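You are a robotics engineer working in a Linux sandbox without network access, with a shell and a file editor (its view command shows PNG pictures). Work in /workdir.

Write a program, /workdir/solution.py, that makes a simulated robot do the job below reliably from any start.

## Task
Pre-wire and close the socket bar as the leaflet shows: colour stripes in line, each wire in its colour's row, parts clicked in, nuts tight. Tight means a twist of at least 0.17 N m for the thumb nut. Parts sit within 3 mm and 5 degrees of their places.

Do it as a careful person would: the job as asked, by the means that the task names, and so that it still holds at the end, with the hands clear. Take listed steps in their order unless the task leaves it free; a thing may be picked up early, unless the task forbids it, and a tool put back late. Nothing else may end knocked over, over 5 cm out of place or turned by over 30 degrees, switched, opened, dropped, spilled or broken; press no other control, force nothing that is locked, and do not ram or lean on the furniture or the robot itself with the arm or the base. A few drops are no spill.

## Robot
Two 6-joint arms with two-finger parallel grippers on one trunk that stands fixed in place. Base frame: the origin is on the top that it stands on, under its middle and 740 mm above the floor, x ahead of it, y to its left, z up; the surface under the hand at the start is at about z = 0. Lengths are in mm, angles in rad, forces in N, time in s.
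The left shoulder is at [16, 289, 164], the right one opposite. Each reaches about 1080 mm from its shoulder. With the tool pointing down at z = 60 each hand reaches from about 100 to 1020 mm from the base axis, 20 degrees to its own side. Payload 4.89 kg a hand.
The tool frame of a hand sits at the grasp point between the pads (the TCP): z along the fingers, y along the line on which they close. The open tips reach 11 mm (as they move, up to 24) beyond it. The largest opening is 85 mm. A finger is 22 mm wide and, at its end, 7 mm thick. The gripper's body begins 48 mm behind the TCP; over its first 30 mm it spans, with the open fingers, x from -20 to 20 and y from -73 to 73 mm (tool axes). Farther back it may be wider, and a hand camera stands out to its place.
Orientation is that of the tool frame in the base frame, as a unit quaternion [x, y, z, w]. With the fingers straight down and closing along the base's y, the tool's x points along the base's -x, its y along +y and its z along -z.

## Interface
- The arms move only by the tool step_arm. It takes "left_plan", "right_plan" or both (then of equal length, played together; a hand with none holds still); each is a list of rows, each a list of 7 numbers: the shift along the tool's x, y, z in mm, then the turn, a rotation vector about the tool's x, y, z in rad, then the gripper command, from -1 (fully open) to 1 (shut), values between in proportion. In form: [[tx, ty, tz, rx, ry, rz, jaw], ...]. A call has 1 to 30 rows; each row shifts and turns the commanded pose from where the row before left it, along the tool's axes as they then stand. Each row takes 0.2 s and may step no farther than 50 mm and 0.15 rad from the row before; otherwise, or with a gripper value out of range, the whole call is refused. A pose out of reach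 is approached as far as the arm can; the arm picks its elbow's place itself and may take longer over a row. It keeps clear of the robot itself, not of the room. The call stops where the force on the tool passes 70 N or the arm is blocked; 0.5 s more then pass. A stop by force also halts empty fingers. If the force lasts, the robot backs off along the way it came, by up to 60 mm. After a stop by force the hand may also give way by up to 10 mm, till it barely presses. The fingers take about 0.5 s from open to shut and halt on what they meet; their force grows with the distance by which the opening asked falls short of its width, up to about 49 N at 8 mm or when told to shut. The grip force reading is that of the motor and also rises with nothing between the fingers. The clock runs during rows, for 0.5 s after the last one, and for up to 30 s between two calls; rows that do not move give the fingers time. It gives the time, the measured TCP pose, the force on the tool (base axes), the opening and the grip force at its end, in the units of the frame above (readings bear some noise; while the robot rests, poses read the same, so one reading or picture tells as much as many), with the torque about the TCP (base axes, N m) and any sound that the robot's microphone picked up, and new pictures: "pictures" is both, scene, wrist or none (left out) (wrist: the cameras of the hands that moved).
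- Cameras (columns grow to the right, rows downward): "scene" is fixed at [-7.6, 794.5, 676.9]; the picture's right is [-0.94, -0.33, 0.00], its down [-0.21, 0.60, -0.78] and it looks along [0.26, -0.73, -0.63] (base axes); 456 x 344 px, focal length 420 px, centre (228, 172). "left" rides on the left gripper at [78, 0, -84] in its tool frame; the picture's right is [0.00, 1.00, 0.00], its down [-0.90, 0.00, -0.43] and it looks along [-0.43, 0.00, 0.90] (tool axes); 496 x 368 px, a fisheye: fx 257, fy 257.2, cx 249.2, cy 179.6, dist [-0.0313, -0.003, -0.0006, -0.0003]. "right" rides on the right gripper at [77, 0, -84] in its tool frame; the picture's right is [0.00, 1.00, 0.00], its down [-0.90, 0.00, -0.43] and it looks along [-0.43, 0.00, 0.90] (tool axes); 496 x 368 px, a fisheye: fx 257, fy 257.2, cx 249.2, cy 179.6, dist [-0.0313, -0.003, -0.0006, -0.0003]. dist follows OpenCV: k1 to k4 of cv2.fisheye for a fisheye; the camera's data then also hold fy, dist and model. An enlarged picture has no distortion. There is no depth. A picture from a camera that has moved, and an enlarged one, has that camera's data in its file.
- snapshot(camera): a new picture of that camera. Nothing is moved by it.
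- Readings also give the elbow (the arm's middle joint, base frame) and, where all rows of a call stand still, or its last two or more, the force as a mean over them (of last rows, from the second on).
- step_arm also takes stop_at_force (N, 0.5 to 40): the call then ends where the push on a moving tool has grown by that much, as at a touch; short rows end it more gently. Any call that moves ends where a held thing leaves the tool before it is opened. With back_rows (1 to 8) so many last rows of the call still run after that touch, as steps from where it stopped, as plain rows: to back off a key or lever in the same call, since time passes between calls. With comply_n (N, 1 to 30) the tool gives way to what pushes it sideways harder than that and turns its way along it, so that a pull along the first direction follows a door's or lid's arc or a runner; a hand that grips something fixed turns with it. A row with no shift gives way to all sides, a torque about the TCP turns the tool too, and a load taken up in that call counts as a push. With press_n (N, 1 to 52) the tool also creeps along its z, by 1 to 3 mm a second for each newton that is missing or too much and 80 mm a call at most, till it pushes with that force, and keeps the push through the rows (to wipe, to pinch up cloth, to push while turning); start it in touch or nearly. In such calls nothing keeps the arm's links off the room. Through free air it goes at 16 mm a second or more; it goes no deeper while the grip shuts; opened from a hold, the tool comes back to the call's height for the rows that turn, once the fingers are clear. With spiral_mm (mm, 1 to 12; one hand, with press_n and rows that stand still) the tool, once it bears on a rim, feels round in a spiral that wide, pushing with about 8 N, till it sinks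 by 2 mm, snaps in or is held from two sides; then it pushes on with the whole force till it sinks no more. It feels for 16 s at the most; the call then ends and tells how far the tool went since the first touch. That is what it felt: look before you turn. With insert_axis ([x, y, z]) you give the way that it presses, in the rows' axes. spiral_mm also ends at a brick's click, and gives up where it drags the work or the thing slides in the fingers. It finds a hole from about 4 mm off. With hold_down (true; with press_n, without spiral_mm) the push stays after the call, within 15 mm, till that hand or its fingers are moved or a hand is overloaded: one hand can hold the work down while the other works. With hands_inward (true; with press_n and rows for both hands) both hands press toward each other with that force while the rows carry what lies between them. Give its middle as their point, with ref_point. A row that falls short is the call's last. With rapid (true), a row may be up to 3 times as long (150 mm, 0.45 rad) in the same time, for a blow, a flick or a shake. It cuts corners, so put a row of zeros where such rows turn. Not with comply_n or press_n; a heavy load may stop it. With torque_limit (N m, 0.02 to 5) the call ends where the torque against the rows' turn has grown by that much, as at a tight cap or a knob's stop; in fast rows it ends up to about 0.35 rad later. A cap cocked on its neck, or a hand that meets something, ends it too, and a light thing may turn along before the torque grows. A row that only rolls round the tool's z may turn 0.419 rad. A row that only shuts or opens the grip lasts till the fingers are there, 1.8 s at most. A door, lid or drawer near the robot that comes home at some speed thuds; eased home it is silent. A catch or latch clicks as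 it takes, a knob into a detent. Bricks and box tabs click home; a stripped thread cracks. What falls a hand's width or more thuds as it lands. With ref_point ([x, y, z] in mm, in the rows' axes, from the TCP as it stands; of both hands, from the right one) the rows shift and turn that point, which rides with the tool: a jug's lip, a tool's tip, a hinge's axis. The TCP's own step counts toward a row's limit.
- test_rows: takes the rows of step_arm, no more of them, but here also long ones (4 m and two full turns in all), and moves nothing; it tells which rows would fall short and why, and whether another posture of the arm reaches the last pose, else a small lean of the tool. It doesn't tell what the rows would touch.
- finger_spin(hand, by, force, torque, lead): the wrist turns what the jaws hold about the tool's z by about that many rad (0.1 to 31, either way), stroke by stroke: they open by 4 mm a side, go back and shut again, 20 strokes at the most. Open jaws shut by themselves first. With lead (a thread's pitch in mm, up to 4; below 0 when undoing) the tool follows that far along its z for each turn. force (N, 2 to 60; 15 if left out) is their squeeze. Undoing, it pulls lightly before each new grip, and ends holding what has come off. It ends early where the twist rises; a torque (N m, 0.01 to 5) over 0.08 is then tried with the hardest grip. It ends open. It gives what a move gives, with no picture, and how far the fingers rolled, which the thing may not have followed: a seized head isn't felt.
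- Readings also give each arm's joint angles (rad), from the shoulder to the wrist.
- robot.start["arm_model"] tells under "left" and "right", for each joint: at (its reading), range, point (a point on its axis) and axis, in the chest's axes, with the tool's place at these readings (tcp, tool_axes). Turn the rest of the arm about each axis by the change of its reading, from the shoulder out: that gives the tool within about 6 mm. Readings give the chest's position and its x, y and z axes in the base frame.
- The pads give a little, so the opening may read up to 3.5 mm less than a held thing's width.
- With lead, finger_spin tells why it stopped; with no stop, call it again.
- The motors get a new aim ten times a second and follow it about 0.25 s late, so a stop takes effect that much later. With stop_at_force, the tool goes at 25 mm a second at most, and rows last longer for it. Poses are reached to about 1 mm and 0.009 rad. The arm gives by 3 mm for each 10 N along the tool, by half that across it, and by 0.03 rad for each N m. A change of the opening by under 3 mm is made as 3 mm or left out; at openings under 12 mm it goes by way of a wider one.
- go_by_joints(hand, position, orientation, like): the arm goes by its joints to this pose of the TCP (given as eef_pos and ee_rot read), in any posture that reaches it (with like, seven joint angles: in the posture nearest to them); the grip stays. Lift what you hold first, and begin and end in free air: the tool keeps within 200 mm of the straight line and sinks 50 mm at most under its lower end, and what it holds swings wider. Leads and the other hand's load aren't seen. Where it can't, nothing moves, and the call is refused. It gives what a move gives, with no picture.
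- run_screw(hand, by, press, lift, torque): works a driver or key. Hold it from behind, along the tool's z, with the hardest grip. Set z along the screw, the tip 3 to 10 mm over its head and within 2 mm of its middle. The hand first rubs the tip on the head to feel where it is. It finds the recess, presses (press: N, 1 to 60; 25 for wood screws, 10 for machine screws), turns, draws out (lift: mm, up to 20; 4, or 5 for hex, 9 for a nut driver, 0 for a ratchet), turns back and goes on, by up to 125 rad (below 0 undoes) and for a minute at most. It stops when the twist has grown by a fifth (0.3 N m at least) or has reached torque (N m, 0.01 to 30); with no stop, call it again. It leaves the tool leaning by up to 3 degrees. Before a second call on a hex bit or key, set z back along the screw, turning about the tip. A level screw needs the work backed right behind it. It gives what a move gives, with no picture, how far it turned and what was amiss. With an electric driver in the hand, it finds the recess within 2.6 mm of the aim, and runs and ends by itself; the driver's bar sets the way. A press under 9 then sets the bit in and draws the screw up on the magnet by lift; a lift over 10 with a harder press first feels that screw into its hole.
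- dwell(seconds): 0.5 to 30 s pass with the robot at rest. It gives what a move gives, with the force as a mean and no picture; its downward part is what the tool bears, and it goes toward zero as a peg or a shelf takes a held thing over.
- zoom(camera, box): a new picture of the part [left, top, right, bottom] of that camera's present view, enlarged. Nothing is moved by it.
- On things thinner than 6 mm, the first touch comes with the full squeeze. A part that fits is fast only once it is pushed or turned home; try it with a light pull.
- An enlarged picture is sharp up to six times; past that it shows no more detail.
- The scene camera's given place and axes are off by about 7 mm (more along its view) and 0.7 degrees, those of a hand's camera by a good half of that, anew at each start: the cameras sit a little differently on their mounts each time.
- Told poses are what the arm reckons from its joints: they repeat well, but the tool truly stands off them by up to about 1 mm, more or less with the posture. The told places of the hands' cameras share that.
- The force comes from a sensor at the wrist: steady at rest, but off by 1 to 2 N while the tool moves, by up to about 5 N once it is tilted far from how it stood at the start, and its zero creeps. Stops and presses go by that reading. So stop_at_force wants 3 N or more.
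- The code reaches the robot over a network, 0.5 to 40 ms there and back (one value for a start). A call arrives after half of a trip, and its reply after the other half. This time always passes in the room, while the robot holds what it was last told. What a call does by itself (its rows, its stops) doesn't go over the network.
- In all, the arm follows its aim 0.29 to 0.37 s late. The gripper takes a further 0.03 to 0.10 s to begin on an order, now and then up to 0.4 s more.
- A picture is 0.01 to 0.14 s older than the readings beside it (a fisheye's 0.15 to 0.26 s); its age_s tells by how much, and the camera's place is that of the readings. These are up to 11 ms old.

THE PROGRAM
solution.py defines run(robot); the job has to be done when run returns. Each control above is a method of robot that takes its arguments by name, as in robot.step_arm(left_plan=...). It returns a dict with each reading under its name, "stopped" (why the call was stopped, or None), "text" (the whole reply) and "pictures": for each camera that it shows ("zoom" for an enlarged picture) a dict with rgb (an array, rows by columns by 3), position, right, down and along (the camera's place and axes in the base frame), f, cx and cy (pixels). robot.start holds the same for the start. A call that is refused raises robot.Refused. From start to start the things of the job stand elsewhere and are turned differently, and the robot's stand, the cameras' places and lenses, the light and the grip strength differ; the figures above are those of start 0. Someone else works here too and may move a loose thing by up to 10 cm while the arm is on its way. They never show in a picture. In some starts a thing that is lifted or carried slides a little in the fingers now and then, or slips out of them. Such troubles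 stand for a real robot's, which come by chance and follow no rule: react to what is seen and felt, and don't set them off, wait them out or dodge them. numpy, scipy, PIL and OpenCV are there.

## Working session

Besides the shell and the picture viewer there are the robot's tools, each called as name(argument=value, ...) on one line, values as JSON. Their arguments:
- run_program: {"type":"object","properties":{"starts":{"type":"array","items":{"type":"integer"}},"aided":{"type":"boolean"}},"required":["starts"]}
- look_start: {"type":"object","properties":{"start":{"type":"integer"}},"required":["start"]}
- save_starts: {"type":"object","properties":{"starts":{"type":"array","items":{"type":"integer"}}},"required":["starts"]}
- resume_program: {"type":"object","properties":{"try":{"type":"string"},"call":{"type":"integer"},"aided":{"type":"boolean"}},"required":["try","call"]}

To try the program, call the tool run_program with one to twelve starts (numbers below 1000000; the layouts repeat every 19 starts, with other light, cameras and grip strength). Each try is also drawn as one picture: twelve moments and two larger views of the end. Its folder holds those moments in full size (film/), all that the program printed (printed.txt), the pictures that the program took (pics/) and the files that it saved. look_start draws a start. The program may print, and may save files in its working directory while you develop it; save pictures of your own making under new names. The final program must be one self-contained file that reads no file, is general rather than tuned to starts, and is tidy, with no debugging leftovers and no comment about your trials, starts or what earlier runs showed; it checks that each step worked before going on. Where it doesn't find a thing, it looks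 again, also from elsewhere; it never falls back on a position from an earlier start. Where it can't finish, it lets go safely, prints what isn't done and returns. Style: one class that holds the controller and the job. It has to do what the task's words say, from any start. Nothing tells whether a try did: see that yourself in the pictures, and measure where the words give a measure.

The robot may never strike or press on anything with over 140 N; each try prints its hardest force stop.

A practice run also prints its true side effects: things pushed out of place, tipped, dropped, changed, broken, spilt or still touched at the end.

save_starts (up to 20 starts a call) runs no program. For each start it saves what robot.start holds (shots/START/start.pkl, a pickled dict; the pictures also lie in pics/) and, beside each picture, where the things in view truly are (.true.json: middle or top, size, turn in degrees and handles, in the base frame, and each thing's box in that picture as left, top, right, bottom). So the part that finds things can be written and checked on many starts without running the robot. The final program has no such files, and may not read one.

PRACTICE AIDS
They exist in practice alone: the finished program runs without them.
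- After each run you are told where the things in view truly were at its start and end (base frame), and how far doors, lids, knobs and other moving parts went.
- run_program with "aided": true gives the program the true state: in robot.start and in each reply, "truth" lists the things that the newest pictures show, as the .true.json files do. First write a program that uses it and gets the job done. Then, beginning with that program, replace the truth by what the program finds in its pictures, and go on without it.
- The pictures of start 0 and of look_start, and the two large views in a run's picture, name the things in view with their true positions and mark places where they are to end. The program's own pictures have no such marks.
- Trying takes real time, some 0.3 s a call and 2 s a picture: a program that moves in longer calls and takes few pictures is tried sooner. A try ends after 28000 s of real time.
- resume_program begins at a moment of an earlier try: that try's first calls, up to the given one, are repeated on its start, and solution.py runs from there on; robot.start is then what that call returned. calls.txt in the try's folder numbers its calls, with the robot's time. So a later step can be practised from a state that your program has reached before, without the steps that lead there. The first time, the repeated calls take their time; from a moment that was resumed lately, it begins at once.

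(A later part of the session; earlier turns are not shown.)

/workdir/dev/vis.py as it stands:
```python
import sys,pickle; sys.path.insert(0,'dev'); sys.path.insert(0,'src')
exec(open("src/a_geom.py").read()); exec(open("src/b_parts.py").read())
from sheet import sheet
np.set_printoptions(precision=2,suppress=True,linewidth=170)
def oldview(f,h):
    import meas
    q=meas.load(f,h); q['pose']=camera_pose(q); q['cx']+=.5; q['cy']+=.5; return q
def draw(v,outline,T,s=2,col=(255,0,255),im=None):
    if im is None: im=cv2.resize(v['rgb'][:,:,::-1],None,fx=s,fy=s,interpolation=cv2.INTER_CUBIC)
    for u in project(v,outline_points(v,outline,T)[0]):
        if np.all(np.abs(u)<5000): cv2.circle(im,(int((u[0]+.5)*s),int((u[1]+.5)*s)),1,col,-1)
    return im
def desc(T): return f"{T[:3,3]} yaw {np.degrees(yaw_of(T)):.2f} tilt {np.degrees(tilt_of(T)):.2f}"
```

View /workdir/dev/a.png

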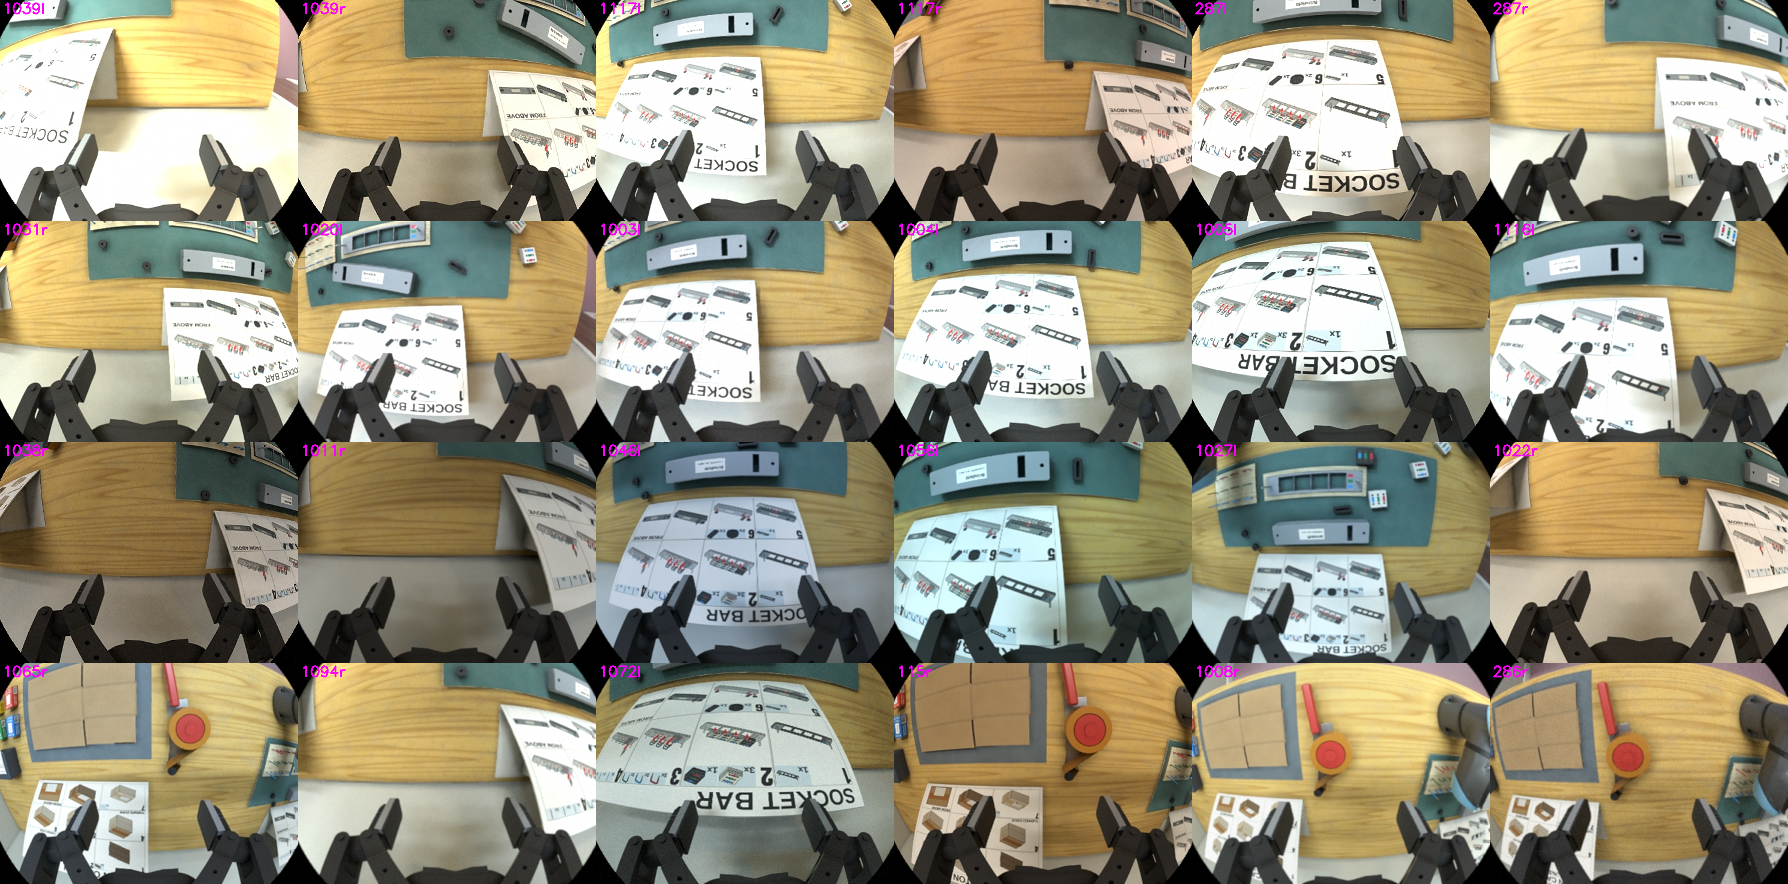

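run_program(starts=[286,287,1039,1117,1031,1038,1046,1056,1022,1065,1094,1027])

```text
start 286: the program ran to its end; ended at 1317 s after 620 calls; force stops 0; side effects: none; picture: runs/069_start286/film.png
truly, at the start (base frame, mm): back cover middle [440.0, -110.0, 28.0], turned -89.0 degrees; switch module middle [230.0, 13.0, 21.0], turned -180.0 degrees; socket module middle [248.0, 172.0, 21.0], turned -72.0 degrees; socket module middle [141.0, 270.0, 13.0], turned -42.0 degrees; socket module middle [346.0, 49.0, 21.0], turned -171.0 degrees; green link wire middle [280.0, -332.0, 24.0], turned -90.0 degrees; green link wire middle [280.0, -386.0, 24.0], turned -90.0 degrees; green link wire middle [280.0, -440.0, 24.0], turned -90.0 degrees; blue link wire middle [325.0, -332.0, 24.0], turned -90.0 degrees; blue link wire middle [325.0, -386.0, 24.0], turned -90.0 degrees; blue link wire middle [325.0, -440.0, 24.0], turned -90.0 degrees; red link wire middle [235.0, -332.0, 24.0], turned -90.0 degrees; red link wire middle [235.0, -386.0, 24.0], turned -90.0 degrees; red link wire middle [235.0, -440.0, 24.0], turned -90.0 degrees; red tail wire middle [233.0, -480.0, 45.0], turned -90.0 degrees; green tail wire middle [278.0, -480.0, 45.0], turned -90.0 degrees
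truly, at the end (base frame, mm): back cover middle [299.0, -131.0, 41.0], turned -90.0 degrees; switch module middle [299.0, -59.0, 22.0], turned -90.0 degrees; socket module middle [300.0, -155.0, 22.0], turned -90.0 degrees; socket module middle [299.0, -107.0, 22.0], turned -90.0 degrees; socket module middle [300.0, -203.0, 22.0], turned -90.0 degrees; green link wire middle [300.0, -179.0, 41.0], turned -90.0 degrees; green link wire middle [300.0, -131.0, 41.0], turned -91.0 degrees; green link wire middle [299.0, -83.0, 41.0], turned -91.0 degrees; blue link wire middle [315.0, -179.0, 41.0], turned -90.0 degrees; blue link wire middle [315.0, -131.0, 41.0], turned -90.0 degrees; blue link wire middle [314.0, -83.0, 41.0], turned -90.0 degrees; red link wire middle [285.0, -179.0, 41.0], turned -90.0 degrees; red link wire middle [285.0, -131.0, 41.0], turned -90.0 degrees; red link wire middle [284.0, -83.0, 41.0], turned -90.0 degrees; red tail wire middle [284.0, -47.0, 63.0], turned 45.0 degrees; green tail wire middle [299.0, -47.0, 63.0], turned -45.0 degrees
The socket bar is assembled.

start 287: the program ran to its end; ended at 837 s after 392 calls; force stops 0; side effects: none; picture: runs/069_start287/film.png
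truly, at the start (base frame, mm): back cover middle [390.0, 40.0, 28.0], turned -89.0 degrees; switch module middle [257.0, 221.0, 21.0], turned 0.0 degrees; socket module middle [179.0, 34.0, 21.0], turned -161.0 degrees; socket module middle [184.0, 409.0, 19.0], turned 13.0 degrees; socket module middle [270.0, 342.0, 21.0], turned 55.0 degrees; green link wire middle [231.0, -182.0, 24.0], turned -90.0 degrees; green link wire middle [231.0, -236.0, 24.0], turned -90.0 degrees; green link wire middle [231.0, -290.0, 24.0], turned -90.0 degrees; blue link wire middle [276.0, -182.0, 24.0], turned -90.0 degrees; blue link wire middle [276.0, -236.0, 24.0], turned -90.0 degrees; blue link wire middle [276.0, -290.0, 24.0], turned -90.0 degrees; red link wire middle [186.0, -182.0, 24.0], turned -90.0 degrees; red link wire middle [186.0, -236.0, 24.0], turned -90.0 degrees; red link wire middle [186.0, -290.0, 24.0], turned -90.0 degrees; red tail wire middle [183.0, -330.0, 45.0], turned -90.0 degrees; green tail wire middle [228.0, -331.0, 45.0], turned -90.0 degrees
truly, at the end (base frame, mm): back cover middle [390.0, 40.0, 28.0], turned -89.0 degrees; switch module middle [250.0, 91.0, 22.0], turned -90.0 degrees; socket module middle [179.0, 34.0, 21.0], turned -161.0 degrees; socket module middle [250.0, 43.0, 22.0], turned -90.0 degrees; socket module middle [250.0, -5.0, 22.0], turned -90.0 degrees; green link wire middle [231.0, -182.0, 24.0], turned -90.0 degrees; green link wire middle [231.0, -236.0, 24.0], turned -90.0 degrees; green link wire middle [231.0, -290.0, 24.0], turned -90.0 degrees; blue link wire middle [276.0, -182.0, 24.0], turned -90.0 degrees; blue link wire middle [276.0, -236.0, 24.0], turned -90.0 degrees; blue link wire middle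 [276.0, -290.0, 24.0], turned -90.0 degrees; red link wire middle [186.0, -182.0, 24.0], turned -90.0 degrees; red link wire middle [186.0, -236.0, 24.0], turned -90.0 degrees; red link wire middle [186.0, -290.0, 24.0], turned -90.0 degrees; red tail wire middle [183.0, -330.0, 45.0], turned -90.0 degrees; green tail wire middle [228.0, -331.0, 45.0], turned -90.0 degrees
Stopped: the socket module could not be fitted. Not fitted: socket module, red link, red link, red link, blue link, blue link, blue link, green link, green link, green link, green tail, red tail, blue tail, back cover, c

start 1039: the program ran to its end; ended at 1431 s after 659 calls; force stops 0; side effects: none; picture: runs/069_start1039/film.png
truly, at the start (base frame, mm): back cover middle [413.0, 89.0, 28.0], turned 76.0 degrees; switch module middle [250.0, 440.0, 21.0], turned -88.0 degrees; socket module middle [210.0, 240.0, 21.0], turned 49.0 degrees; socket module middle [259.0, 512.0, 19.0], turned 52.0 degrees; socket module middle [352.0, 555.0, 13.0], turned 106.0 degrees; green link wire middle [280.0, -82.0, 24.0], turned -90.0 degrees; green link wire middle [280.0, -136.0, 24.0], turned -90.0 degrees; green link wire middle [280.0, -190.0, 24.0], turned -90.0 degrees; blue link wire middle [325.0, -82.0, 24.0], turned -90.0 degrees; blue link wire middle [325.0, -136.0, 24.0], turned -90.0 degrees; blue link wire middle [325.0, -190.0, 24.0], turned -90.0 degrees; red link wire middle [235.0, -82.0, 24.0], turned -90.0 degrees; red link wire middle [235.0, -136.0, 24.0], turned -90.0 degrees; red link wire middle [235.0, -190.0, 24.0], turned -90.0 degrees; red tail wire middle [233.0, -230.0, 45.0], turned -90.0 degrees; green tail wire middle [278.0, -230.0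, 45.0], turned -90.0 degrees
truly, at the end (base frame, mm): back cover middle [301.0, 119.0, 41.0], turned -90.0 degrees; switch module middle [301.0, 191.0, 22.0], turned -90.0 degrees; socket module middle [301.0, 95.0, 22.0], turned -90.0 degrees; socket module middle [301.0, 143.0, 22.0], turned -90.0 degrees; red tail wire middle [286.0, 203.0, 63.0], turned -90.0 degrees; green tail wire middle [301.0, 203.0, 63.0], turned -44.0 degrees; blue tail wire middle [316.0, 203.0, 63.0], turned -90.0 degrees; cable bush middle [301.0, 203.0, 65.0], turned 90.0 degrees; thumb nut middle [301.0, 241.0, 69.0], turned 150.0 degrees; thumb nut middle [300.0, -3.0, 69.0], turned 127.0 degrees; red tape gun middle [154.0, -581.0, 29.0], turned 10.0 degrees
The socket bar is assembled.

start 1117: the program ran to its end; ended at 1299 s after 610 calls; force stops 0; side effects: none; picture: runs/069_start1117/film.png
truly, at the start (base frame, mm): back cover middle [440.0, -10.0, 28.0], turned -89.0 degrees; switch module middle [301.0, 209.0, 21.0], turned 165.0 degrees; socket module middle [234.0, 154.0, 21.0], turned 78.0 degrees; socket module middle [221.0, 364.0, 19.0], turned 137.0 degrees; socket module middle [322.0, 400.0, 13.0], turned 131.0 degrees; green link wire middle [280.0, -232.0, 24.0], turned -90.0 degrees; green link wire middle [280.0, -286.0, 24.0], turned -90.0 degrees; green link wire middle [280.0, -340.0, 24.0], turned -90.0 degrees; blue link wire middle [325.0, -232.0, 24.0], turned -90.0 degrees; blue link wire middle [325.0, -286.0, 24.0], turned -90.0 degrees; blue link wire middle [325.0, -340.0, 24.0], turned -90.0 degrees; red link wire middle [235.0, -232.0, 24.0], turned -90.0 degrees; red link wire middle [235.0, -286.0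, 24.0], turned -90.0 degrees; red link wire middle [235.0, -340.0, 24.0], turned -90.0 degrees; red tail wire middle [233.0, -380.0, 45.0], turned -90.0 degrees; green tail wire middle [278.0, -380.0, 45.0], turned -90.0 degrees
truly, at the end (base frame, mm): back cover middle [301.0, -30.0, 41.0], turned -90.0 degrees; switch module middle [299.0, 42.0, 22.0], turned -90.0 degrees; socket module middle [301.0, -102.0, 22.0], turned -90.0 degrees; socket module middle [300.0, -54.0, 22.0], turned -90.0 degrees; socket module middle [300.0, -6.0, 22.0], turned -90.0 degrees; green link wire middle [300.0, -78.0, 41.0], turned -89.0 degrees; green link wire middle [300.0, -30.0, 41.0], turned -90.0 degrees; green link wire middle [300.0, 18.0, 41.0], turned -90.0 degrees; blue link wire middle [315.0, -78.0, 41.0], turned -89.0 degrees; blue link wire middle [315.0, -30.0, 41.0], turned -89.0 degrees; blue link wire middle [315.0, 18.0, 41.0], turned -89.0 degrees; red link wire middle [285.0, -78.0, 41.0], turned -89.0 degrees; red link wire middle [285.0, -30.0, 41.0], turned -89.0 degrees; red link wire middle [285.0, 18.0, 41.0], turned -89.0 degrees; red tail wire middle [284.0, 54.0, 63.0], turned 46.0 degrees; green tail wire middle [299.0, 54.0, 63.0], turned -89.0 degrees
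The socket bar is assembled.

start 1031: the program ran to its end; ended at 1457 s after 680 calls; force stops 0; side effects: none; picture: runs/069_start1031/film.png
truly, at the start (base frame, mm): back cover middle [390.0, 140.0, 28.0], turned -89.0 degrees; switch module middle [200.0, 440.0, 21.0], turned -88.0 degrees; socket module middle [211.0, 340.0, 21.0], turned -57.0 degrees; socket module middle [221.0, 516.0, 18.0], turned 60.0 degrees; socket module middle [304.0, 456.0, 21.0], turned 62.0 degrees; green link wire middle [230.0, -82.0, 24.0], turned -90.0 degrees; green link wire middle [230.0, -136.0, 24.0], turned -90.0 degrees; green link wire middle [230.0, -190.0, 24.0], turned -90.0 degrees; blue link wire middle [275.0, -82.0, 24.0], turned -90.0 degrees; blue link wire middle [275.0, -136.0, 24.0], turned -90.0 degrees; blue link wire middle [275.0, -190.0, 24.0], turned -90.0 degrees; red link wire middle [185.0, -82.0, 24.0], turned -90.0 degrees; red link wire middle [185.0, -136.0, 24.0], turned -90.0 degrees; red link wire middle [185.0, -190.0, 24.0], turned -90.0 degrees; red tail wire middle [183.0, -230.0, 45.0], turned -90.0 degrees; green tail wire middle [228.0, -230.0, 45.0], turned -90.0 degrees
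truly, at the end (base frame, mm): back cover middle [249.0, 120.0, 41.0], turned -90.0 degrees; switch module middle [249.0, 192.0, 22.0], turned -90.0 degrees; socket module middle [249.0, 48.0, 22.0], turned -90.0 degrees; socket module middle [249.0, 144.0, 22.0], turned -90.0 degrees; socket module middle [249.0, 96.0, 22.0], turned -90.0 degrees; green link wire middle [249.0, 72.0, 41.0], turned -90.0 degrees; green link wire middle [249.0, 120.0, 41.0], turned -90.0 degrees; green link wire middle [249.0, 168.0, 41.0], turned -90.0 degrees; blue link wire middle [264.0, 72.0, 41.0], turned -90.0 degrees; blue link wire middle [264.0, 120.0, 41.0], turned -90.0 degrees; blue link wire middle [264.0, 168.0, 41.0], turned -90.0 degrees; red link wire middle [234.0, 72.0, 41.0], turned -90.0 degrees; red link wire middle [234.0, 120.0, 41.0], turned -90.0 degrees; blue tail wire middle [264.0, 204.0, 63.0], turned -46.0 degrees; cable bush middle [250.0, 204.0, 65.0], turned 90.0 degrees; thumb nut middle [250.0, 242.0, 69.0], turned -22.0 degrees
The socket bar is assembled.

start 1038: the program ran to its end; ended at 1304 s after 593 calls; force stops 0; side effects: none; picture: runs/069_start1038/film.png
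truly, at the start (base frame, mm): back cover middle [440.0, 40.0, 28.0], turned -89.0 degrees; switch module middle [233.0, 371.0, 21.0], turned -2.0 degrees; socket module middle [224.0, 215.0, 21.0], turned -35.0 degrees; socket module middle [298.0, 453.0, 13.0], turned 121.0 degrees; socket module middle [325.0, 303.0, 21.0], turned -37.0 degrees; green link wire middle [280.0, -182.0, 24.0], turned -90.0 degrees; green link wire middle [280.0, -236.0, 24.0], turned -90.0 degrees; green link wire middle [280.0, -290.0, 24.0], turned -90.0 degrees; blue link wire middle [325.0, -182.0, 24.0], turned -90.0 degrees; blue link wire middle [325.0, -236.0, 24.0], turned -90.0 degrees; blue link wire middle [325.0, -290.0, 24.0], turned -90.0 degrees; red link wire middle [235.0, -182.0, 24.0], turned -90.0 degrees; red link wire middle [235.0, -236.0, 24.0], turned -90.0 degrees; red link wire middle [235.0, -290.0, 24.0], turned -90.0 degrees; red tail wire middle [233.0, -330.0, 45.0], turned -90.0 degrees; green tail wire middle [278.0, -330.0, 45.0], turned -90.0 degrees
truly, at the end (base frame, mm): back cover middle [300.0, 20.0, 41.0], turned -90.0 degrees; switch module middle [299.0, 93.0, 22.0], turned -90.0 degrees; socket module middle [300.0, -51.0, 22.0], turned -90.0 degrees; socket module middle [300.0, 45.0, 22.0], turned -90.0 degrees; socket module middle [300.0, -3.0, 22.0], turned -90.0 degrees; green link wire middle [300.0, -27.0, 41.0], turned -90.0 degrees; green link wire middle [300.0, 21.0, 41.0], turned -90.0 degrees; green link wire middle [300.0, 69.0, 41.0], turned -90.0 degrees; blue link wire middle [315.0, -27.0, 41.0], turned -90.0 degrees; blue link wire middle [315.0, 21.0, 41.0], turned -89.0 degrees; blue link wire middle [315.0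, 69.0, 41.0], turned -89.0 degrees; red link wire middle [285.0, -28.0, 41.0], turned -89.0 degrees; red link wire middle [285.0, 20.0, 41.0], turned -90.0 degrees; red link wire middle [285.0, 68.0, 41.0], turned -90.0 degrees; red tail wire middle [284.0, 104.0, 63.0], turned 10.0 degrees; green tail wire middle [299.0, 105.0, 63.0], turned -90.0 degrees
The socket bar is assembled.

start 1046: the program ran to its end; ended at 1309 s after 611 calls; force stops 0; side effects: none; picture: runs/069_start1046/film.png
truly, at the start (base frame, mm): back cover middle [440.0, -110.0, 28.0], turned -89.0 degrees; switch module middle [230.0, 13.0, 21.0], turned -180.0 degrees; socket module middle [248.0, 172.0, 21.0], turned -72.0 degrees; socket module middle [141.0, 270.0, 13.0], turned -42.0 degrees; socket module middle [346.0, 49.0, 21.0], turned -171.0 degrees; green link wire middle [280.0, -332.0, 24.0], turned -90.0 degrees; green link wire middle [280.0, -386.0, 24.0], turned -90.0 degrees; green link wire middle [280.0, -440.0, 24.0], turned -90.0 degrees; blue link wire middle [325.0, -332.0, 24.0], turned -90.0 degrees; blue link wire middle [325.0, -386.0, 24.0], turned -90.0 degrees; blue link wire middle [325.0, -440.0, 24.0], turned -90.0 degrees; red link wire middle [235.0, -332.0, 24.0], turned -90.0 degrees; red link wire middle [235.0, -386.0, 24.0], turned -90.0 degrees; red link wire middle [235.0, -440.0, 24.0], turned -90.0 degrees; red tail wire middle [233.0, -480.0, 45.0], turned -90.0 degrees; green tail wire middle [278.0, -480.0, 45.0], turned -90.0 degrees
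truly, at the end (base frame, mm): back cover middle [300.0, -130.0, 41.0], turned -89.0 degrees; switch module middle [300.0, -58.0, 22.0], turned -90.0 degrees; socket module middle [300.0, -154.0, 22.0], turned -89.0 degrees; socket module middle [300.0, -106.0, 22.0], turned -89.0 degrees; socket module middle [301.0, -202.0, 22.0], turned -90.0 degrees; green link wire middle [300.0, -178.0, 41.0], turned -90.0 degrees; green link wire middle [300.0, -130.0, 41.0], turned -91.0 degrees; green link wire middle [300.0, -82.0, 41.0], turned -90.0 degrees; blue link wire middle [315.0, -178.0, 41.0], turned -90.0 degrees; blue link wire middle [315.0, -130.0, 41.0], turned -90.0 degrees; blue link wire middle [315.0, -82.0, 41.0], turned -90.0 degrees; red link wire middle [285.0, -179.0, 41.0], turned -90.0 degrees; red link wire middle [285.0, -131.0, 41.0], turned -90.0 degrees; red link wire middle [285.0, -83.0, 41.0], turned -89.0 degrees; red tail wire middle [284.0, -47.0, 63.0], turned 47.0 degrees; green tail wire middle [299.0, -46.0, 63.0], turned 0.0 degrees
The socket bar is assembled.

start 1056: the program ran to its end; ended at 1359 s after 631 calls; force stops 0; side effects: none; picture: runs/069_start1056/film.png
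truly, at the start (base frame, mm): back cover middle [440.0, 140.0, 28.0], turned -89.0 degrees; switch module middle [265.0, 477.0, 21.0], turned -113.0 degrees; socket module middle [219.0, 365.0, 21.0], turned 113.0 degrees; socket module middle [340.0, 469.0, 21.0], turned 85.0 degrees; socket module middle [335.0, 355.0, 21.0], turned -86.0 degrees; green link wire middle [280.0, -82.0, 24.0], turned -90.0 degrees; green link wire middle [280.0, -136.0, 24.0], turned -90.0 degrees; green link wire middle [280.0, -190.0, 24.0], turned -90.0 degrees; blue link wire middle [325.0, -82.0, 24.0], turned -90.0 degrees; blue link wire middle [325.0, -136.0, 24.0], turned -90.0 degrees; blue link wire middle [325.0, -190.0, 24.0], turned -90.0 degrees; red link wire middle [235.0, -82.0, 24.0], turned -90.0 degrees; red link wire middle [235.0, -136.0, 24.0], turned -90.0 degrees; red link wire middle [235.0, -190.0, 24.0], turned -90.0 degrees; red tail wire middle [233.0, -230.0, 45.0], turned -90.0 degrees; green tail wire middle [278.0, -230.0, 45.0], turned -90.0 degrees
truly, at the end (base frame, mm): back cover middle [300.0, 119.0, 41.0], turned -89.0 degrees; switch module middle [300.0, 192.0, 22.0], turned -90.0 degrees; socket module middle [300.0, 96.0, 22.0], turned -90.0 degrees; socket module middle [300.0, 144.0, 22.0], turned -89.0 degrees; socket module middle [300.0, 48.0, 22.0], turned -89.0 degrees; green link wire middle [300.0, 72.0, 41.0], turned -89.0 degrees; green link wire middle [300.0, 120.0, 41.0], turned -89.0 degrees; green link wire middle [300.0, 168.0, 41.0], turned -90.0 degrees; blue link wire middle [315.0, 72.0, 41.0], turned -89.0 degrees; blue link wire middle [315.0, 120.0, 41.0], turned -89.0 degrees; blue link wire middle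 [315.0, 168.0, 41.0], turned -89.0 degrees; red link wire middle [285.0, 72.0, 41.0], turned -90.0 degrees; red link wire middle [285.0, 120.0, 41.0], turned -90.0 degrees; cable bush middle [299.0, 203.0, 65.0], turned -90.0 degrees; thumb nut middle [299.0, 242.0, 69.0], turned -160.0 degrees; thumb nut middle [301.0, -2.0, 69.0], turned 40.0 degrees
The socket bar is assembled.

start 1022: the program ran to its end; ended at 1320 s after 612 calls; force stops 0; side effects: none; picture: runs/069_start1022/film.png
truly, at the start (base frame, mm): back cover middle [440.0, -10.0, 28.0], turned -89.0 degrees; switch module middle [301.0, 209.0, 21.0], turned 165.0 degrees; socket module middle [234.0, 154.0, 21.0], turned 78.0 degrees; socket module middle [221.0, 364.0, 19.0], turned 137.0 degrees; socket module middle [322.0, 400.0, 13.0], turned 131.0 degrees; green link wire middle [280.0, -232.0, 24.0], turned -90.0 degrees; green link wire middle [280.0, -286.0, 24.0], turned -90.0 degrees; green link wire middle [280.0, -340.0, 24.0], turned -90.0 degrees; blue link wire middle [325.0, -232.0, 24.0], turned -90.0 degrees; blue link wire middle [325.0, -286.0, 24.0], turned -90.0 degrees; blue link wire middle [325.0, -340.0, 24.0], turned -90.0 degrees; red link wire middle [235.0, -232.0, 24.0], turned -90.0 degrees; red link wire middle [235.0, -286.0, 24.0], turned -90.0 degrees; red link wire middle [235.0, -340.0, 24.0], turned -90.0 degrees; red tail wire middle [233.0, -380.0, 45.0], turned -90.0 degrees; green tail wire middle [278.0, -380.0, 45.0], turned -90.0 degrees
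truly, at the end (base frame, mm): back cover middle [299.0, -32.0, 41.0], turned -90.0 degrees; switch module middle [300.0, 41.0, 22.0], turned -90.0 degrees; socket module middle [300.0, -103.0, 22.0], turned -90.0 degrees; socket module middle [300.0, -55.0, 22.0], turned -90.0 degrees; socket module middle [300.0, -7.0, 22.0], turned -90.0 degrees; green link wire middle [300.0, -79.0, 41.0], turned -90.0 degrees; green link wire middle [300.0, -31.0, 41.0], turned -90.0 degrees; green link wire middle [300.0, 17.0, 41.0], turned -91.0 degrees; blue link wire middle [315.0, -79.0, 41.0], turned -90.0 degrees; blue link wire middle [315.0, -31.0, 41.0], turned -90.0 degrees; blue link wire middle [315.0, 17.0, 41.0], turned -90.0 degrees; red link wire middle [285.0, -79.0, 41.0], turned -90.0 degrees; red link wire middle [285.0, -31.0, 41.0], turned -90.0 degrees; red link wire middle [285.0, 17.0, 41.0], turned -90.0 degrees; red tail wire middle [285.0, 53.0, 63.0], turned 46.0 degrees; green tail wire middle [300.0, 53.0, 63.0], turned -90.0 degrees
The socket bar is assembled.

start 1065: the program ran to its end; ended at 1304 s after 631 calls; force stops 0; side effects: none; picture: runs/069_start1065/film.png
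truly, at the start (base frame, mm): back cover middle [440.0, -110.0, 28.0], turned -89.0 degrees; switch module middle [230.0, 13.0, 21.0], turned -180.0 degrees; socket module middle [248.0, 172.0, 21.0], turned -72.0 degrees; socket module middle [141.0, 270.0, 13.0], turned -42.0 degrees; socket module middle [346.0, 49.0, 21.0], turned -171.0 degrees; green link wire middle [280.0, -332.0, 24.0], turned -90.0 degrees; green link wire middle [280.0, -386.0, 24.0], turned -90.0 degrees; green link wire middle [280.0, -440.0, 24.0], turned -90.0 degrees; blue link wire middle [325.0, -332.0, 24.0], turned -90.0 degrees; blue link wire middle [325.0, -386.0, 24.0], turned -90.0 degrees; blue link wire middle [325.0, -440.0, 24.0], turned -90.0 degrees; red link wire middle [235.0, -332.0, 24.0], turned -90.0 degrees; red link wire middle [235.0, -386.0, 24.0], turned -90.0 degrees; red link wire middle [235.0, -440.0, 24.0], turned -90.0 degrees; red tail wire middle [233.0, -480.0, 45.0], turned -90.0 degrees; green tail wire middle [278.0, -480.0, 45.0], turned -90.0 degrees
truly, at the end (base frame, mm): back cover middle [301.0, -130.0, 41.0], turned -90.0 degrees; switch module middle [301.0, -58.0, 22.0], turned -90.0 degrees; socket module middle [300.0, -154.0, 22.0], turned -90.0 degrees; socket module middle [300.0, -106.0, 22.0], turned -90.0 degrees; socket module middle [300.0, -202.0, 22.0], turned -90.0 degrees; green link wire middle [300.0, -178.0, 41.0], turned -90.0 degrees; green link wire middle [300.0, -130.0, 41.0], turned -90.0 degrees; green link wire middle [301.0, -82.0, 41.0], turned -89.0 degrees; blue link wire middle [315.0, -178.0, 41.0], turned -91.0 degrees; blue link wire middle [315.0, -130.0, 41.0], turned -90.0 degrees; blue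 link wire middle [316.0, -82.0, 41.0], turned -89.0 degrees; red link wire middle [285.0, -178.0, 41.0], turned -90.0 degrees; red link wire middle [285.0, -130.0, 41.0], turned -90.0 degrees; red link wire middle [286.0, -82.0, 41.0], turned -90.0 degrees; red tail wire middle [286.0, -46.0, 63.0], turned 46.0 degrees; green tail wire middle [301.0, -46.0, 63.0], turned -45.0 degrees
The socket bar is assembled.

start 1094: the program ran to its end; ended at 1281 s after 594 calls; force stops 0; side effects: none; picture: runs/069_start1094/film.png
truly, at the start (base frame, mm): back cover middle [440.0, 140.0, 28.0], turned -89.0 degrees; switch module middle [265.0, 477.0, 21.0], turned -113.0 degrees; socket module middle [219.0, 365.0, 21.0], turned 113.0 degrees; socket module middle [340.0, 469.0, 21.0], turned 85.0 degrees; socket module middle [335.0, 355.0, 21.0], turned -86.0 degrees; green link wire middle [280.0, -82.0, 24.0], turned -90.0 degrees; green link wire middle [280.0, -136.0, 24.0], turned -90.0 degrees; green link wire middle [280.0, -190.0, 24.0], turned -90.0 degrees; blue link wire middle [325.0, -82.0, 24.0], turned -90.0 degrees; blue link wire middle [325.0, -136.0, 24.0], turned -90.0 degrees; blue link wire middle [325.0, -190.0, 24.0], turned -90.0 degrees; red link wire middle [235.0, -82.0, 24.0], turned -90.0 degrees; red link wire middle [235.0, -136.0, 24.0], turned -90.0 degrees; green tail wire middle [278.0, -230.0, 45.0], turned -90.0 degrees; blue tail wire middle [323.0, -230.0, 45.0], turned -90.0 degrees; cable bush middle [440.0, 335.0, 15.0], turned -90.0 degrees
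truly, at the end (base frame, mm): back cover middle [301.0, 120.0, 41.0], turned -90.0 degrees; switch module middle [301.0, 191.0, 22.0], turned -90.0 degrees; socket module middle [301.0, 95.0, 22.0], turned -90.0 degrees; socket module middle [301.0, 143.0, 22.0], turned -90.0 degrees; socket module middle [301.0, 47.0, 22.0], turned -90.0 degrees; green link wire middle [301.0, 71.0, 41.0], turned -89.0 degrees; green link wire middle [301.0, 119.0, 41.0], turned -89.0 degrees; blue link wire middle [316.0, 72.0, 41.0], turned -90.0 degrees; blue link wire middle [316.0, 120.0, 41.0], turned -90.0 degrees; blue link wire middle [316.0, 168.0, 41.0], turned -90.0 degrees; red link wire middle [286.0, 71.0, 41.0], turned -90.0 degrees; red link wire middle [286.0, 119.0, 41.0], turned -90.0 degrees; red tail wire middle [286.0, 203.0, 63.0], turned -90.0 degrees; green tail wire middle [301.0, 203.0, 63.0], turned -45.0 degrees; blue tail wire middle [316.0, 204.0, 63.0], turned -89.0 degrees; cable bush middle [300.0, 204.0, 65.0], turned -90.0 degrees
The socket bar is assembled.

start 1027: the program ran to its end; ended at 1280 s after 619 calls; force stops 0; side effects: none; picture: runs/069_start1027/film.png
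truly, at the start (base frame, mm): back cover middle [440.0, -110.0, 28.0], turned -89.0 degrees; switch module middle [230.0, 13.0, 21.0], turned -180.0 degrees; socket module middle [248.0, 172.0, 21.0], turned -72.0 degrees; socket module middle [141.0, 270.0, 13.0], turned -42.0 degrees; socket module middle [346.0, 49.0, 21.0], turned -171.0 degrees; green link wire middle [280.0, -332.0, 24.0], turned -90.0 degrees; green link wire middle [280.0, -386.0, 24.0], turned -90.0 degrees; green link wire middle [280.0, -440.0, 24.0], turned -90.0 degrees; blue link wire middle [325.0, -332.0, 24.0], turned -90.0 degrees; blue link wire middle [325.0, -386.0, 24.0], turned -90.0 degrees; blue link wire middle [325.0, -440.0, 24.0], turned -90.0 degrees; red link wire middle [235.0, -332.0, 24.0], turned -90.0 degrees; red link wire middle [235.0, -386.0, 24.0], turned -90.0 degrees; red link wire middle [235.0, -440.0, 24.0], turned -90.0 degrees; red tail wire middle [233.0, -480.0, 45.0], turned -90.0 degrees; green tail wire middle [278.0, -480.0, 45.0], turned -90.0 degrees
truly, at the end (base frame, mm): back cover middle [300.0, -130.0, 41.0], turned -90.0 degrees; switch module middle [300.0, -58.0, 22.0], turned -90.0 degrees; socket module middle [300.0, -154.0, 22.0], turned -90.0 degrees; socket module middle [300.0, -106.0, 22.0], turned -90.0 degrees; socket module middle [301.0, -202.0, 22.0], turned -90.0 degrees; green link wire middle [301.0, -178.0, 41.0], turned -90.0 degrees; green link wire middle [300.0, -130.0, 41.0], turned -91.0 degrees; green link wire middle [300.0, -82.0, 41.0], turned -90.0 degrees; blue link wire middle [316.0, -178.0, 41.0], turned -90.0 degrees; blue link wire middle [315.0, -130.0, 41.0], turned -90.0 degrees; blue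 link wire middle [315.0, -82.0, 41.0], turned -90.0 degrees; red link wire middle [286.0, -178.0, 41.0], turned -90.0 degrees; red link wire middle [285.0, -130.0, 41.0], turned -90.0 degrees; red link wire middle [285.0, -82.0, 41.0], turned -90.0 degrees; green tail wire middle [300.0, -46.0, 63.0], turned -44.0 degrees; blue tail wire middle [315.0, -46.0, 63.0], turned -42.0 degrees
The socket bar is assembled.
```

```bash
cd /workdir; python3 dev/an.py 69 150 14; grep -c pop runs/069*/log.txt runs/062*/log.txt | grep -v ":0"
```

```text
## 286 layout 1
  spirals 1
  5/221 held [-0. 0.39 -5.48] r[-0. -0.] yaw 0.36 0.85
  10/315 plan green link left last False cost 11.98 w 3.3 lean 0.04 0.0 roll 0 
  16/515 check [0.06 0.4 3.21] r[0. 0.] yaw 0.27 0.75
  17/529 examine cable bush [379.74 -47.24 21.3 ] r[0. 0.] yaw -173.88 misfit 0.03 share 0.87 from [379.49 -46.72 15.52]
  17/550 released -0.16 clicked False
  17/554 pressed -1.22 1
  17/555 #555 886s step r [299.7, -46.9, 95.5] y56.5 t0.0 F[0.5, 1.0, -0.8] o38.8 g0.0 stopped in row 1 (right hand): the held thing left the tool; the command
## 287 layout 2
  survey {'bl': 3, 'gl': 4, 'rl': 3, 'gt': 1, 'bt': 1, 'rt': 1, 'bc': 1, 'sm': 3, 'cb': 1, 'tn': 2}
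  1/99 plan socket module right last False cost 8.64 w 45 lean 0.26 0.26 roll 0 
  1/104 inspect socket module [173.28 433.97 2.16] r[0. 0.] yaw -168.72 0.47 d 31.24
  1/113 examine socket module [184.23 412.47 32.31] r[15.36 -3.39] yaw -166.86 misfit -1 share 0.83 from [183.06 415.39 12.29]
  1/114 plan socket module right last False cost 9.56 w 45 lean 0.31 0.26 roll 0.24 
  1/125 held [-0.29 0.06 -0.71] r[0.01 0.06] yaw -0.00 0.34
  1/135 inspect socket module [ 393.03 -241.12 33.99] r[0. 0.] yaw -0.45 0.39 d 13.91
  1/144 examine socket module [ 369.11 -241.34 34.75] r[0. 0.] yaw -0.62 misfit 0.11 share 0.76 from [ 390.43 -241.4 34.66]
  1/158 held [-0.19 -0.13 3.04] r[-0.02 0.16] yaw 0.08 0.97
  3/217 strays
  3/223 strays [220.12 137.17 21.69] [174. 30.06 21.69]
  3/232 examine socket module [247.79 125.74 -3.11] r[-110.67 26.55] yaw -138.23 misfit -0.0 share 0.0 from [220.12 137.17 21.69]
  ... 39
  3/388 examine socket module [249.45 129.57 2.6 ] r[141.23 14.45] yaw 84.81 misfit -0.0 share 0.0 from [219.83 124.13 9.02]
  3/388 RETRY the socket module can't be gripped where it lies
  3/388 STOPPED the socket module could not be fitted
## 1022 layout 15
  spirals 2
  2/134 locate socket module [221.75 367.01 31.85] r[-8.7 -8.18] yaw -42.70 1.0 d 6.78 misfit 0.5
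  3/170 held [-0.12 -0.08 3.04] r[-0.01 0.28] yaw 0.01 0.99
  10/311 plan green link left last False cost 10.76 w 3.3 lean 0.01 0.0 roll 0 
  10/316 plan green link left last False cost 10.93 w 3.3 lean 0.04 0.0 roll 0 
  17/519 released 1.49 clicked False
  17/522 pressed -0.23 1
  18/530 inspect thumb nut [ 502.55 -345.28 16.47] r[0. 0.] yaw 164.23 0.55 d 1.7
  18/539 examine thumb nut [ 507.63 -344.88 16.7 ] r[ -0.46 -41.53] yaw -179.34 misfit 0.01 share 0.88 from [ 503.79 -344.49 8.11]
  18/541 plan thumb nut right last True cost 6.15 w 24.8 lean 0.72 0.0 roll 0 
  18/541 plan thumb nut right last True cost 4.75 w 24.8 lean 0.72 0.0 roll 0 
  18/554 examine thumb nut [ 508.1 -344.54 16.42] r[ 0.06 -40.13] yaw -179.53 misfit 0.02 share 0.83 from [ 502.66 -344.88 11.08]
  18/554 plan thumb nut right last True cost 4.69 w 24.8 lean 0.7 0.0 roll 0 
## 1027 layout 1
  spirals 2
  1/109 locate socket module [140.66 269.73 26.14] r[0. 0.] yaw 138.52 0.23 d 0.3 misfit 3.46
  1/109 RETRY the socket module is not where it was
  1/114 strays [ 88.84 261.92 11.54]
  1/123 examine socket module [ 89.14 260.9 26.39] r[0. 0.] yaw 136.11 misfit -1 share 0.92 from [ 88.84 261.92 11.54]
  4/218 entry [-1.01 0.45] [ 0.04 0.3 -0.06]
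  7/283 held [-0.01 0.54 -3.21] r[ 0.06 -0.01] yaw -0.09 0.85
  10/332 plan green link left last False cost 11.52 w 3.3 lean 0.02 0.0 roll 0 
  10/337 plan green link left last False cost 11.6 w 3.3 lean 0.04 0.0 roll 0 
  17/546 released 0.32 clicked False
  17/551 pressed -1.19 1
  17/552 #552 855s step r [300.3, -46.8, 94.5] y56.6 t0.4 F[0.5, 0.3, 0.2] o40.2 g0.3 stopped in row 1 (right hand): the held thing left the tool; the commande
  19/608 spiral [-0.86 -0.92 6.91] False [0.03, 0.14, -0.02]
## 1031 layout 5
  spirals 4
  0/74 plan switch module right last False cost 6.56 w 45 lean 0.26 0.26 roll 0 
  0/80 plan switch module right last False cost 6.25 w 45 lean 0.13 0.13 roll 0 
  0/86 #86 161s step r [202.8, 440.7, 48.9] y-178.2 t7.3 F[-0.1, -0.9, 0.3] o55.9 g0.0 {'stop_at_force': 10} right hand out of reach, approached as far as th
  0/86 RETRY a finger met something beside the switch module
  0/88 plan switch module right last False cost 6.56 w 45 lean 0.26 0.26 roll 0 
  1/136 plan socket module right last False cost 11.56 w 45 lean 0.35 0.26 roll -0.24 
  1/141 inspect socket module [209.07 528.78 14.54] r[0. 0.] yaw -123.98 0.54 d 15.5
  1/150 examine socket module [220.84 519.48 30.42] r[ 5.78 -9.89] yaw -120.34 misfit -1 share 0.95 from [220.19 524.04 11.25]
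  1/151 plan socket module right last False cost 10.87 w 45 lean 0.42 0.52 roll 0.24 
  1/161 held [0.11 0.1 0.67] r[ 0. -0.] yaw 0.01 0.45
  1/171 inspect socket module [351.19 -56.76 34.23] r[0. 0.] yaw 94.98 1.0 d 6.28
  ... 19
  17/610 released 2.88 clicked False
  17/614 pressed 0.51 1
  17/615 #615 1025s step l [249.3, 204.9, 94.8] y-57.2 t0.5 F[-0.1, 1.4, 0.5] o40.3 g0.1 stopped in row 1 (left hand): the held thing left the tool; the comman
## 1038 layout 12
  spirals 6
  10/310 plan green link left last False cost 11.66 w 3.3 lean 0.01 0.0 roll 0 
  10/315 plan green link left last False cost 11.81 w 3.3 lean 0.04 0.0 roll 0 
  14/438 spiral [ 1.05 -0.78 0.17] False [0.24, -0.17, 0.03]
  17/520 released 1.8 clicked False
  17/523 pressed 0.74 1
  17/524 #524 862s step l [299.6, 103.6, 94.7] y-56.6 t0.3 F[-0.1, 0.8, -1.6] o40.8 g0.0 stopped in row 1 (left hand): the held thing left the tool; the comman
  18/549 spiral [-0.26 3.21 6.89] False [-0.17, 0.03, 0.0]
  19/576 guide [ 0.78 -0.4 0. ] r[0. 0.] yaw 0.00 0.57
  19/582 spiral [0.08 3.04 7.12] False [-0.2, -0.08, 0.0]
## 1039 layout 13
  spirals 4
  -/28 cal left 6 [-1.36 1.04 1.55 0.27 0.13 -0.04] 0.05 [300.02 119.7 20.89] r[0. 0.] yaw 90.03
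  0/93 #93 164s step r [302.7, 191.9, 63.6] y90.1 t0.4 F[0.2, 1.0, 1.3] o0.0 g30.0 stopped in row 5 (right hand): the held thing left the tool; the commanded
  0/93 RETRY the switch module slipped out of the fingers
  0/98 strays [300.9 192.27 29.16]
  0/107 examine switch module [300.71 192.12 39.89] r[0. 0.] yaw 89.70 misfit -1 share 0.93 from [300.9 192.27 29.16]
  0/113 pressed -0.22 1
  1/130 RETRY the socket module is not between the fingers
  1/137 inspect socket module [349.97 553.87 30.98] r[0. 0.] yaw -69.29 0.15 d 5.77
  1/146 examine socket module [412.32 531.15 30.8 ] r[47.41 61.06] yaw 10.53 misfit 1.34 share 0.0 from [351.62 555.43 12.68]
  1/146 RETRY the socket module is not where it was
  1/151 strays [417.47 542.68 11.66]
  ... 20
  17/587 released 2.64 clicked False
  17/591 pressed 0.53 1
  19/648 spiral [ 0.18 -0.28 6.58] False [-0.02, 0.06, 0.04]
## 1046 layout 1
  spirals 7
  5/220 held [ 0.01 -0.37 -2.63] r[-0.03 -0. ] yaw -0.34 0.83
  10/314 plan green link left last False cost 10.6 w 3.3 lean 0.0 0.0 roll 0 
  10/319 plan green link left last False cost 10.8 w 3.3 lean 0.04 0.0 roll 0 
  14/453 held [ 0.54 -0.14 0.24] r[0.08 1.69] yaw 0.00 1.0
  17/539 released 1.15 clicked False
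  17/543 pressed -1.01 1
  18/569 spiral [-0.41 -0.94 7.09] False [-0.24, 0.04, -0.02]
## 1056 layout 11
  2/149 held [ 0.02 -0.64 2.64] r[-0.03 0.11] yaw -0.04 0.99
  8/286 held [-0.1 -1.06 -1.51] r[-0.09 -0.04] yaw 0.80 0.88
  10/314 plan green link right last False cost 11.1 w 3.3 lean 0.0 0.0 roll 0 
  10/319 plan green link right last False cost 11.31 w 3.3 lean 0.04 0.0 roll 0 
  10/329 held [-0.02 -1.09 -0.29] r[-0.06 -0.04] yaw 0.85 0.97
  14/438 held [-0.07 -1.25 -0.02] r[-0.2 -0.32] yaw 0.12 0.65
  14/439 entry [-1.26 0.12] [ 0.18 0.34 -0.21]
  17/508 RETRY the cable bush is not between the fingers
  17/515 inspect cable bush [439.51 334.96 22.19] r[0. 0.] yaw -89.17 0.03 d 0.78
  17/524 examine cable bush [408.36 299.49 30.39] r[82.68 -2.42] yaw 152.54 misfit 1.14 share 0.44 from [440.26 334.75 15.69]
  17/524 RETRY the cable bush is not where it was
  ... 15
  17/540 examine cable bush [386.12 293.74 20.59] r[0. 0.] yaw 96.00 misfit 0.03 share 0.9 from [385.11 293.28 15.37]
  17/561 released 1.65 clicked False
  17/565 pressed -0.34 1
## 1065 layout 1
  spirals 3
  2/138 #138 221s step r [250.4, -194.9, 88.9] y90.3 t0.4 F[-0.3, -0.1, 0.0] o0.0 g10.9 stopped in row 22 (right hand): the held thing left the tool; the comm
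  2/138 RETRY the socket module slipped out of the fingers
  2/143 strays [ 243.92 -191.56 19.76]
  2/152 examine socket module [ 243.65 -191.64 37.98] r[-12.03 0.34] yaw 89.29 misfit -1 share 0.86 from [ 243.92 -191.56 19.76]
  6/266 held [-0.05 -0.69 0.3 ] r[-0.03 0.01] yaw 1.07 0.97
  7/288 held [ 0.02 -1.07 6.7 ] r[ 0.01 -0.06] yaw 0.78 0.78
  10/338 plan green link left last False cost 11.11 w 3.3 lean 0.04 0.0 roll 0 
  10/343 plan green link left last False cost 11.12 w 3.3 lean 0.04 0.0 roll 0 
  10/375 held [-0.05 -0.35 -0.07] r[-0.03 -0.01] yaw 1.22 0.9
  17/561 released 0.52 clicked False
  17/565 pressed 0.61 1
  17/566 #566 886s step r [299.3, -44.6, 95.7] y56.3 t0.6 F[0.2, -0.3, 0.2] o38.8 g0.1 stopped in row 1 (right hand): the held thing left the tool; the command
## 1094 layout 11
  10/316 plan green link right last False cost 11.71 w 3.3 lean 0.04 0.0 roll 0 
  10/321 plan green link right last False cost 11.74 w 3.3 lean 0.04 0.0 roll 0 
  16/494 entry [0.37 1.17] [ 0.16 -0.22 0.37]
  17/525 released 1.63 clicked False
  17/528 pressed 0.1 1
## 1117 layout 15
  spirals 3
  2/133 locate socket module [221.16 366.74 29.18] r[-7.06 -7.43] yaw -42.80 0.7 d 4.56 misfit 0.42
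  7/260 held [ 0.12 -0.63 2.27] r[-0.04 0. ] yaw 0.65 0.97
  10/310 plan green link left last False cost 11.5 w 3.3 lean 0.01 0.0 roll 0 
  10/315 plan green link left last False cost 11.65 w 3.3 lean 0.04 0.0 roll 0 
  14/433 held [ 0.01 -1.22 0.01] r[-0.3 0.12] yaw 0.15 0.87
  17/517 released 0.6 clicked False
  17/520 pressed -0.49 1
  18/537 examine thumb nut [ 508.42 -344.62 16.42] r[ -0.47 -41.6 ] yaw -179.82 misfit 0.01 share 0.85 from [ 503.17 -344.59 8.06]
  18/539 plan thumb nut right last True cost 6.36 w 24.8 lean 0.73 0.0 roll 0 
  18/539 plan thumb nut right last True cost 4.96 w 24.8 lean 0.73 0.0 roll 0 
  18/552 examine thumb nut [ 508.36 -344.44 16.18] r[ 2.29 -42.46] yaw 178.03 misfit 0.04 share 0.79 from [ 503.44 -344.57 10.81]
  18/552 plan thumb nut right last True cost 5.35 w 24.8 lean 0.74 0.0 roll 0 
runs/062_start285/log.txt:1
```

```bash
cd /workdir && grep -v "^#" runs/069_start287/log.txt | grep -n "view\|noted\|strays\|examine\|RETRY" | sed -n 16,36p | cut -c1-120; grep -v "^#" runs/069_start287/log.txt | sed -n '/===== 3/,$p' | grep -v "wire" | cut -c1-130 | tr '\n' ';' | sed 's/  */ /g' | cut -c1-2500;  python3 dev/sv.py 69.287 4 0.9 52-73 217-232
```

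```text
18:   view 54
19:   view 57
20:   view 60
21:   view 63
22:   view 66
23:   view 69
24:   view 72
37:   noted back cover [388.09  38.83  55.73] r[0. 0.] yaw 90.84
38:   noted switch module [257.28 219.97  33.29] r[0. 0.] yaw 179.51
39:   noted socket module [270.49 341.62  33.29] r[0. 0.] yaw -124.95
40:   noted socket module [183.06 415.39  25.29] r[0. 0.] yaw -167.31
41:   noted cable bush [390.36 234.29  22.29] r[0. 0.] yaw -89.97
42:   noted thumb nut [324.84 -87.67  24.29] r[0. 0.] yaw -172.75
43:   noted thumb nut [ 344.49 -343.35   24.29] r[0. 0.] yaw -144.84
47:   view 78
50:   view 82
52:   view 88
53:   view 90
55:   view 92
63:   view 104
65:   view 107
 ===== 3 socket module; view 195; view 198; view 201; view 204; view 207; view 210; view 213; noted back cover [388.78 39.12 54.39] r[0. 0.] yaw 90.85; noted cable bush [390.28 234.01 21.69] r[0. 0.] yaw -90.08; noted thumb nut [325.22 -87.71 23.69] r[0. 0.] yaw 175.47; noted thumb nut [ 344.37 -343.32 23.69] r[0. 0.] yaw -101.86; view 217; strays; view 220; strays; view 223; strays [220.12 137.17 21.69] [174. 30.06 21.69]; view 226; view 229; view 232; examine socket module [247.79 125.74 -3.11] r[-110.67 26.55] yaw -138.23 misfit -0.0 share 0.0 from [220.12 137.17 21.69]; RETRY the socket module can't be gripped where it lies; view 238; view 241; view 244; examine socket module [250.86 124.55 3.1 ] r[-120.1 -28.85] yaw -116.51 misfit -0.0 share 0.0 from [237.08 131.71 1.23]; RETRY the socket module can't be gripped where it lies; view 250; view 253; view 256; examine socket module [210.61 137.16 10.86] r[ 88.56 -31.85] yaw -94.05 misfit 0.24 share 0.0 from [246.85 136.14 7.39]; RETRY the socket module can't be gripped where it lies; view 262; view 265; view 268; examine socket module [251.2 126.77 0.98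] r[130.75 19.39] yaw 84.73 misfit -0.0 share 0.0 from [223.59 136.7 11.38]; RETRY the socket module can't be gripped where it lies; view 274; view 277; view 280; examine socket module [210.48 136.48 8.62] r[91.89 37.24] yaw -82.65 misfit 0.11 share 0.0 from [243.32 134.24 8.12]; RETRY the socket module can't be gripped where it lies; view 286; view 289; view 292; examine socket module [235.35 145.48 -0.94] r[103.92 14.71] yaw -145.36 misfit -0.0 share 0.0 from [223.41 136.52 9.93]; RETRY the socket module can't be gripped where it lies; view 298; view 301; view 304; examine socket module [210.77 126.58 1.68] r[-99.47 42.49] yaw 65.69 misfit 0.03 share 0.0 from [241.47 134.46 2.25]; RETRY the socket module can't be gripped where it lies; view 310; view 313; view 316; examine socket module [249.37 128.72 9.48] r[-114.65 4.04] yaw -176.96 misfit -0.0 share 0.0 from [223.6 126.41 3.76]; RETRY the socket module can't be gripped where it lies; view 322; view 325; view 328; examine socket module [210.77 137.49 11.52] r[ 87.77 -31.14] yaw -94.66 misfit 0.27 share 0.0 from [248.15 140.48 14.89]; RETRY the socket module can't be gripped where it lies; view 334; view 337; view 340; examine socket module [246.94 129.94 11.97] r[-72.28 -55.04] yaw 173.25 misfit -0.0 share 0.41 from [223.74 136.72 11.86]; RETRY the socket module can't be gripped where it lies; view 346;
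```

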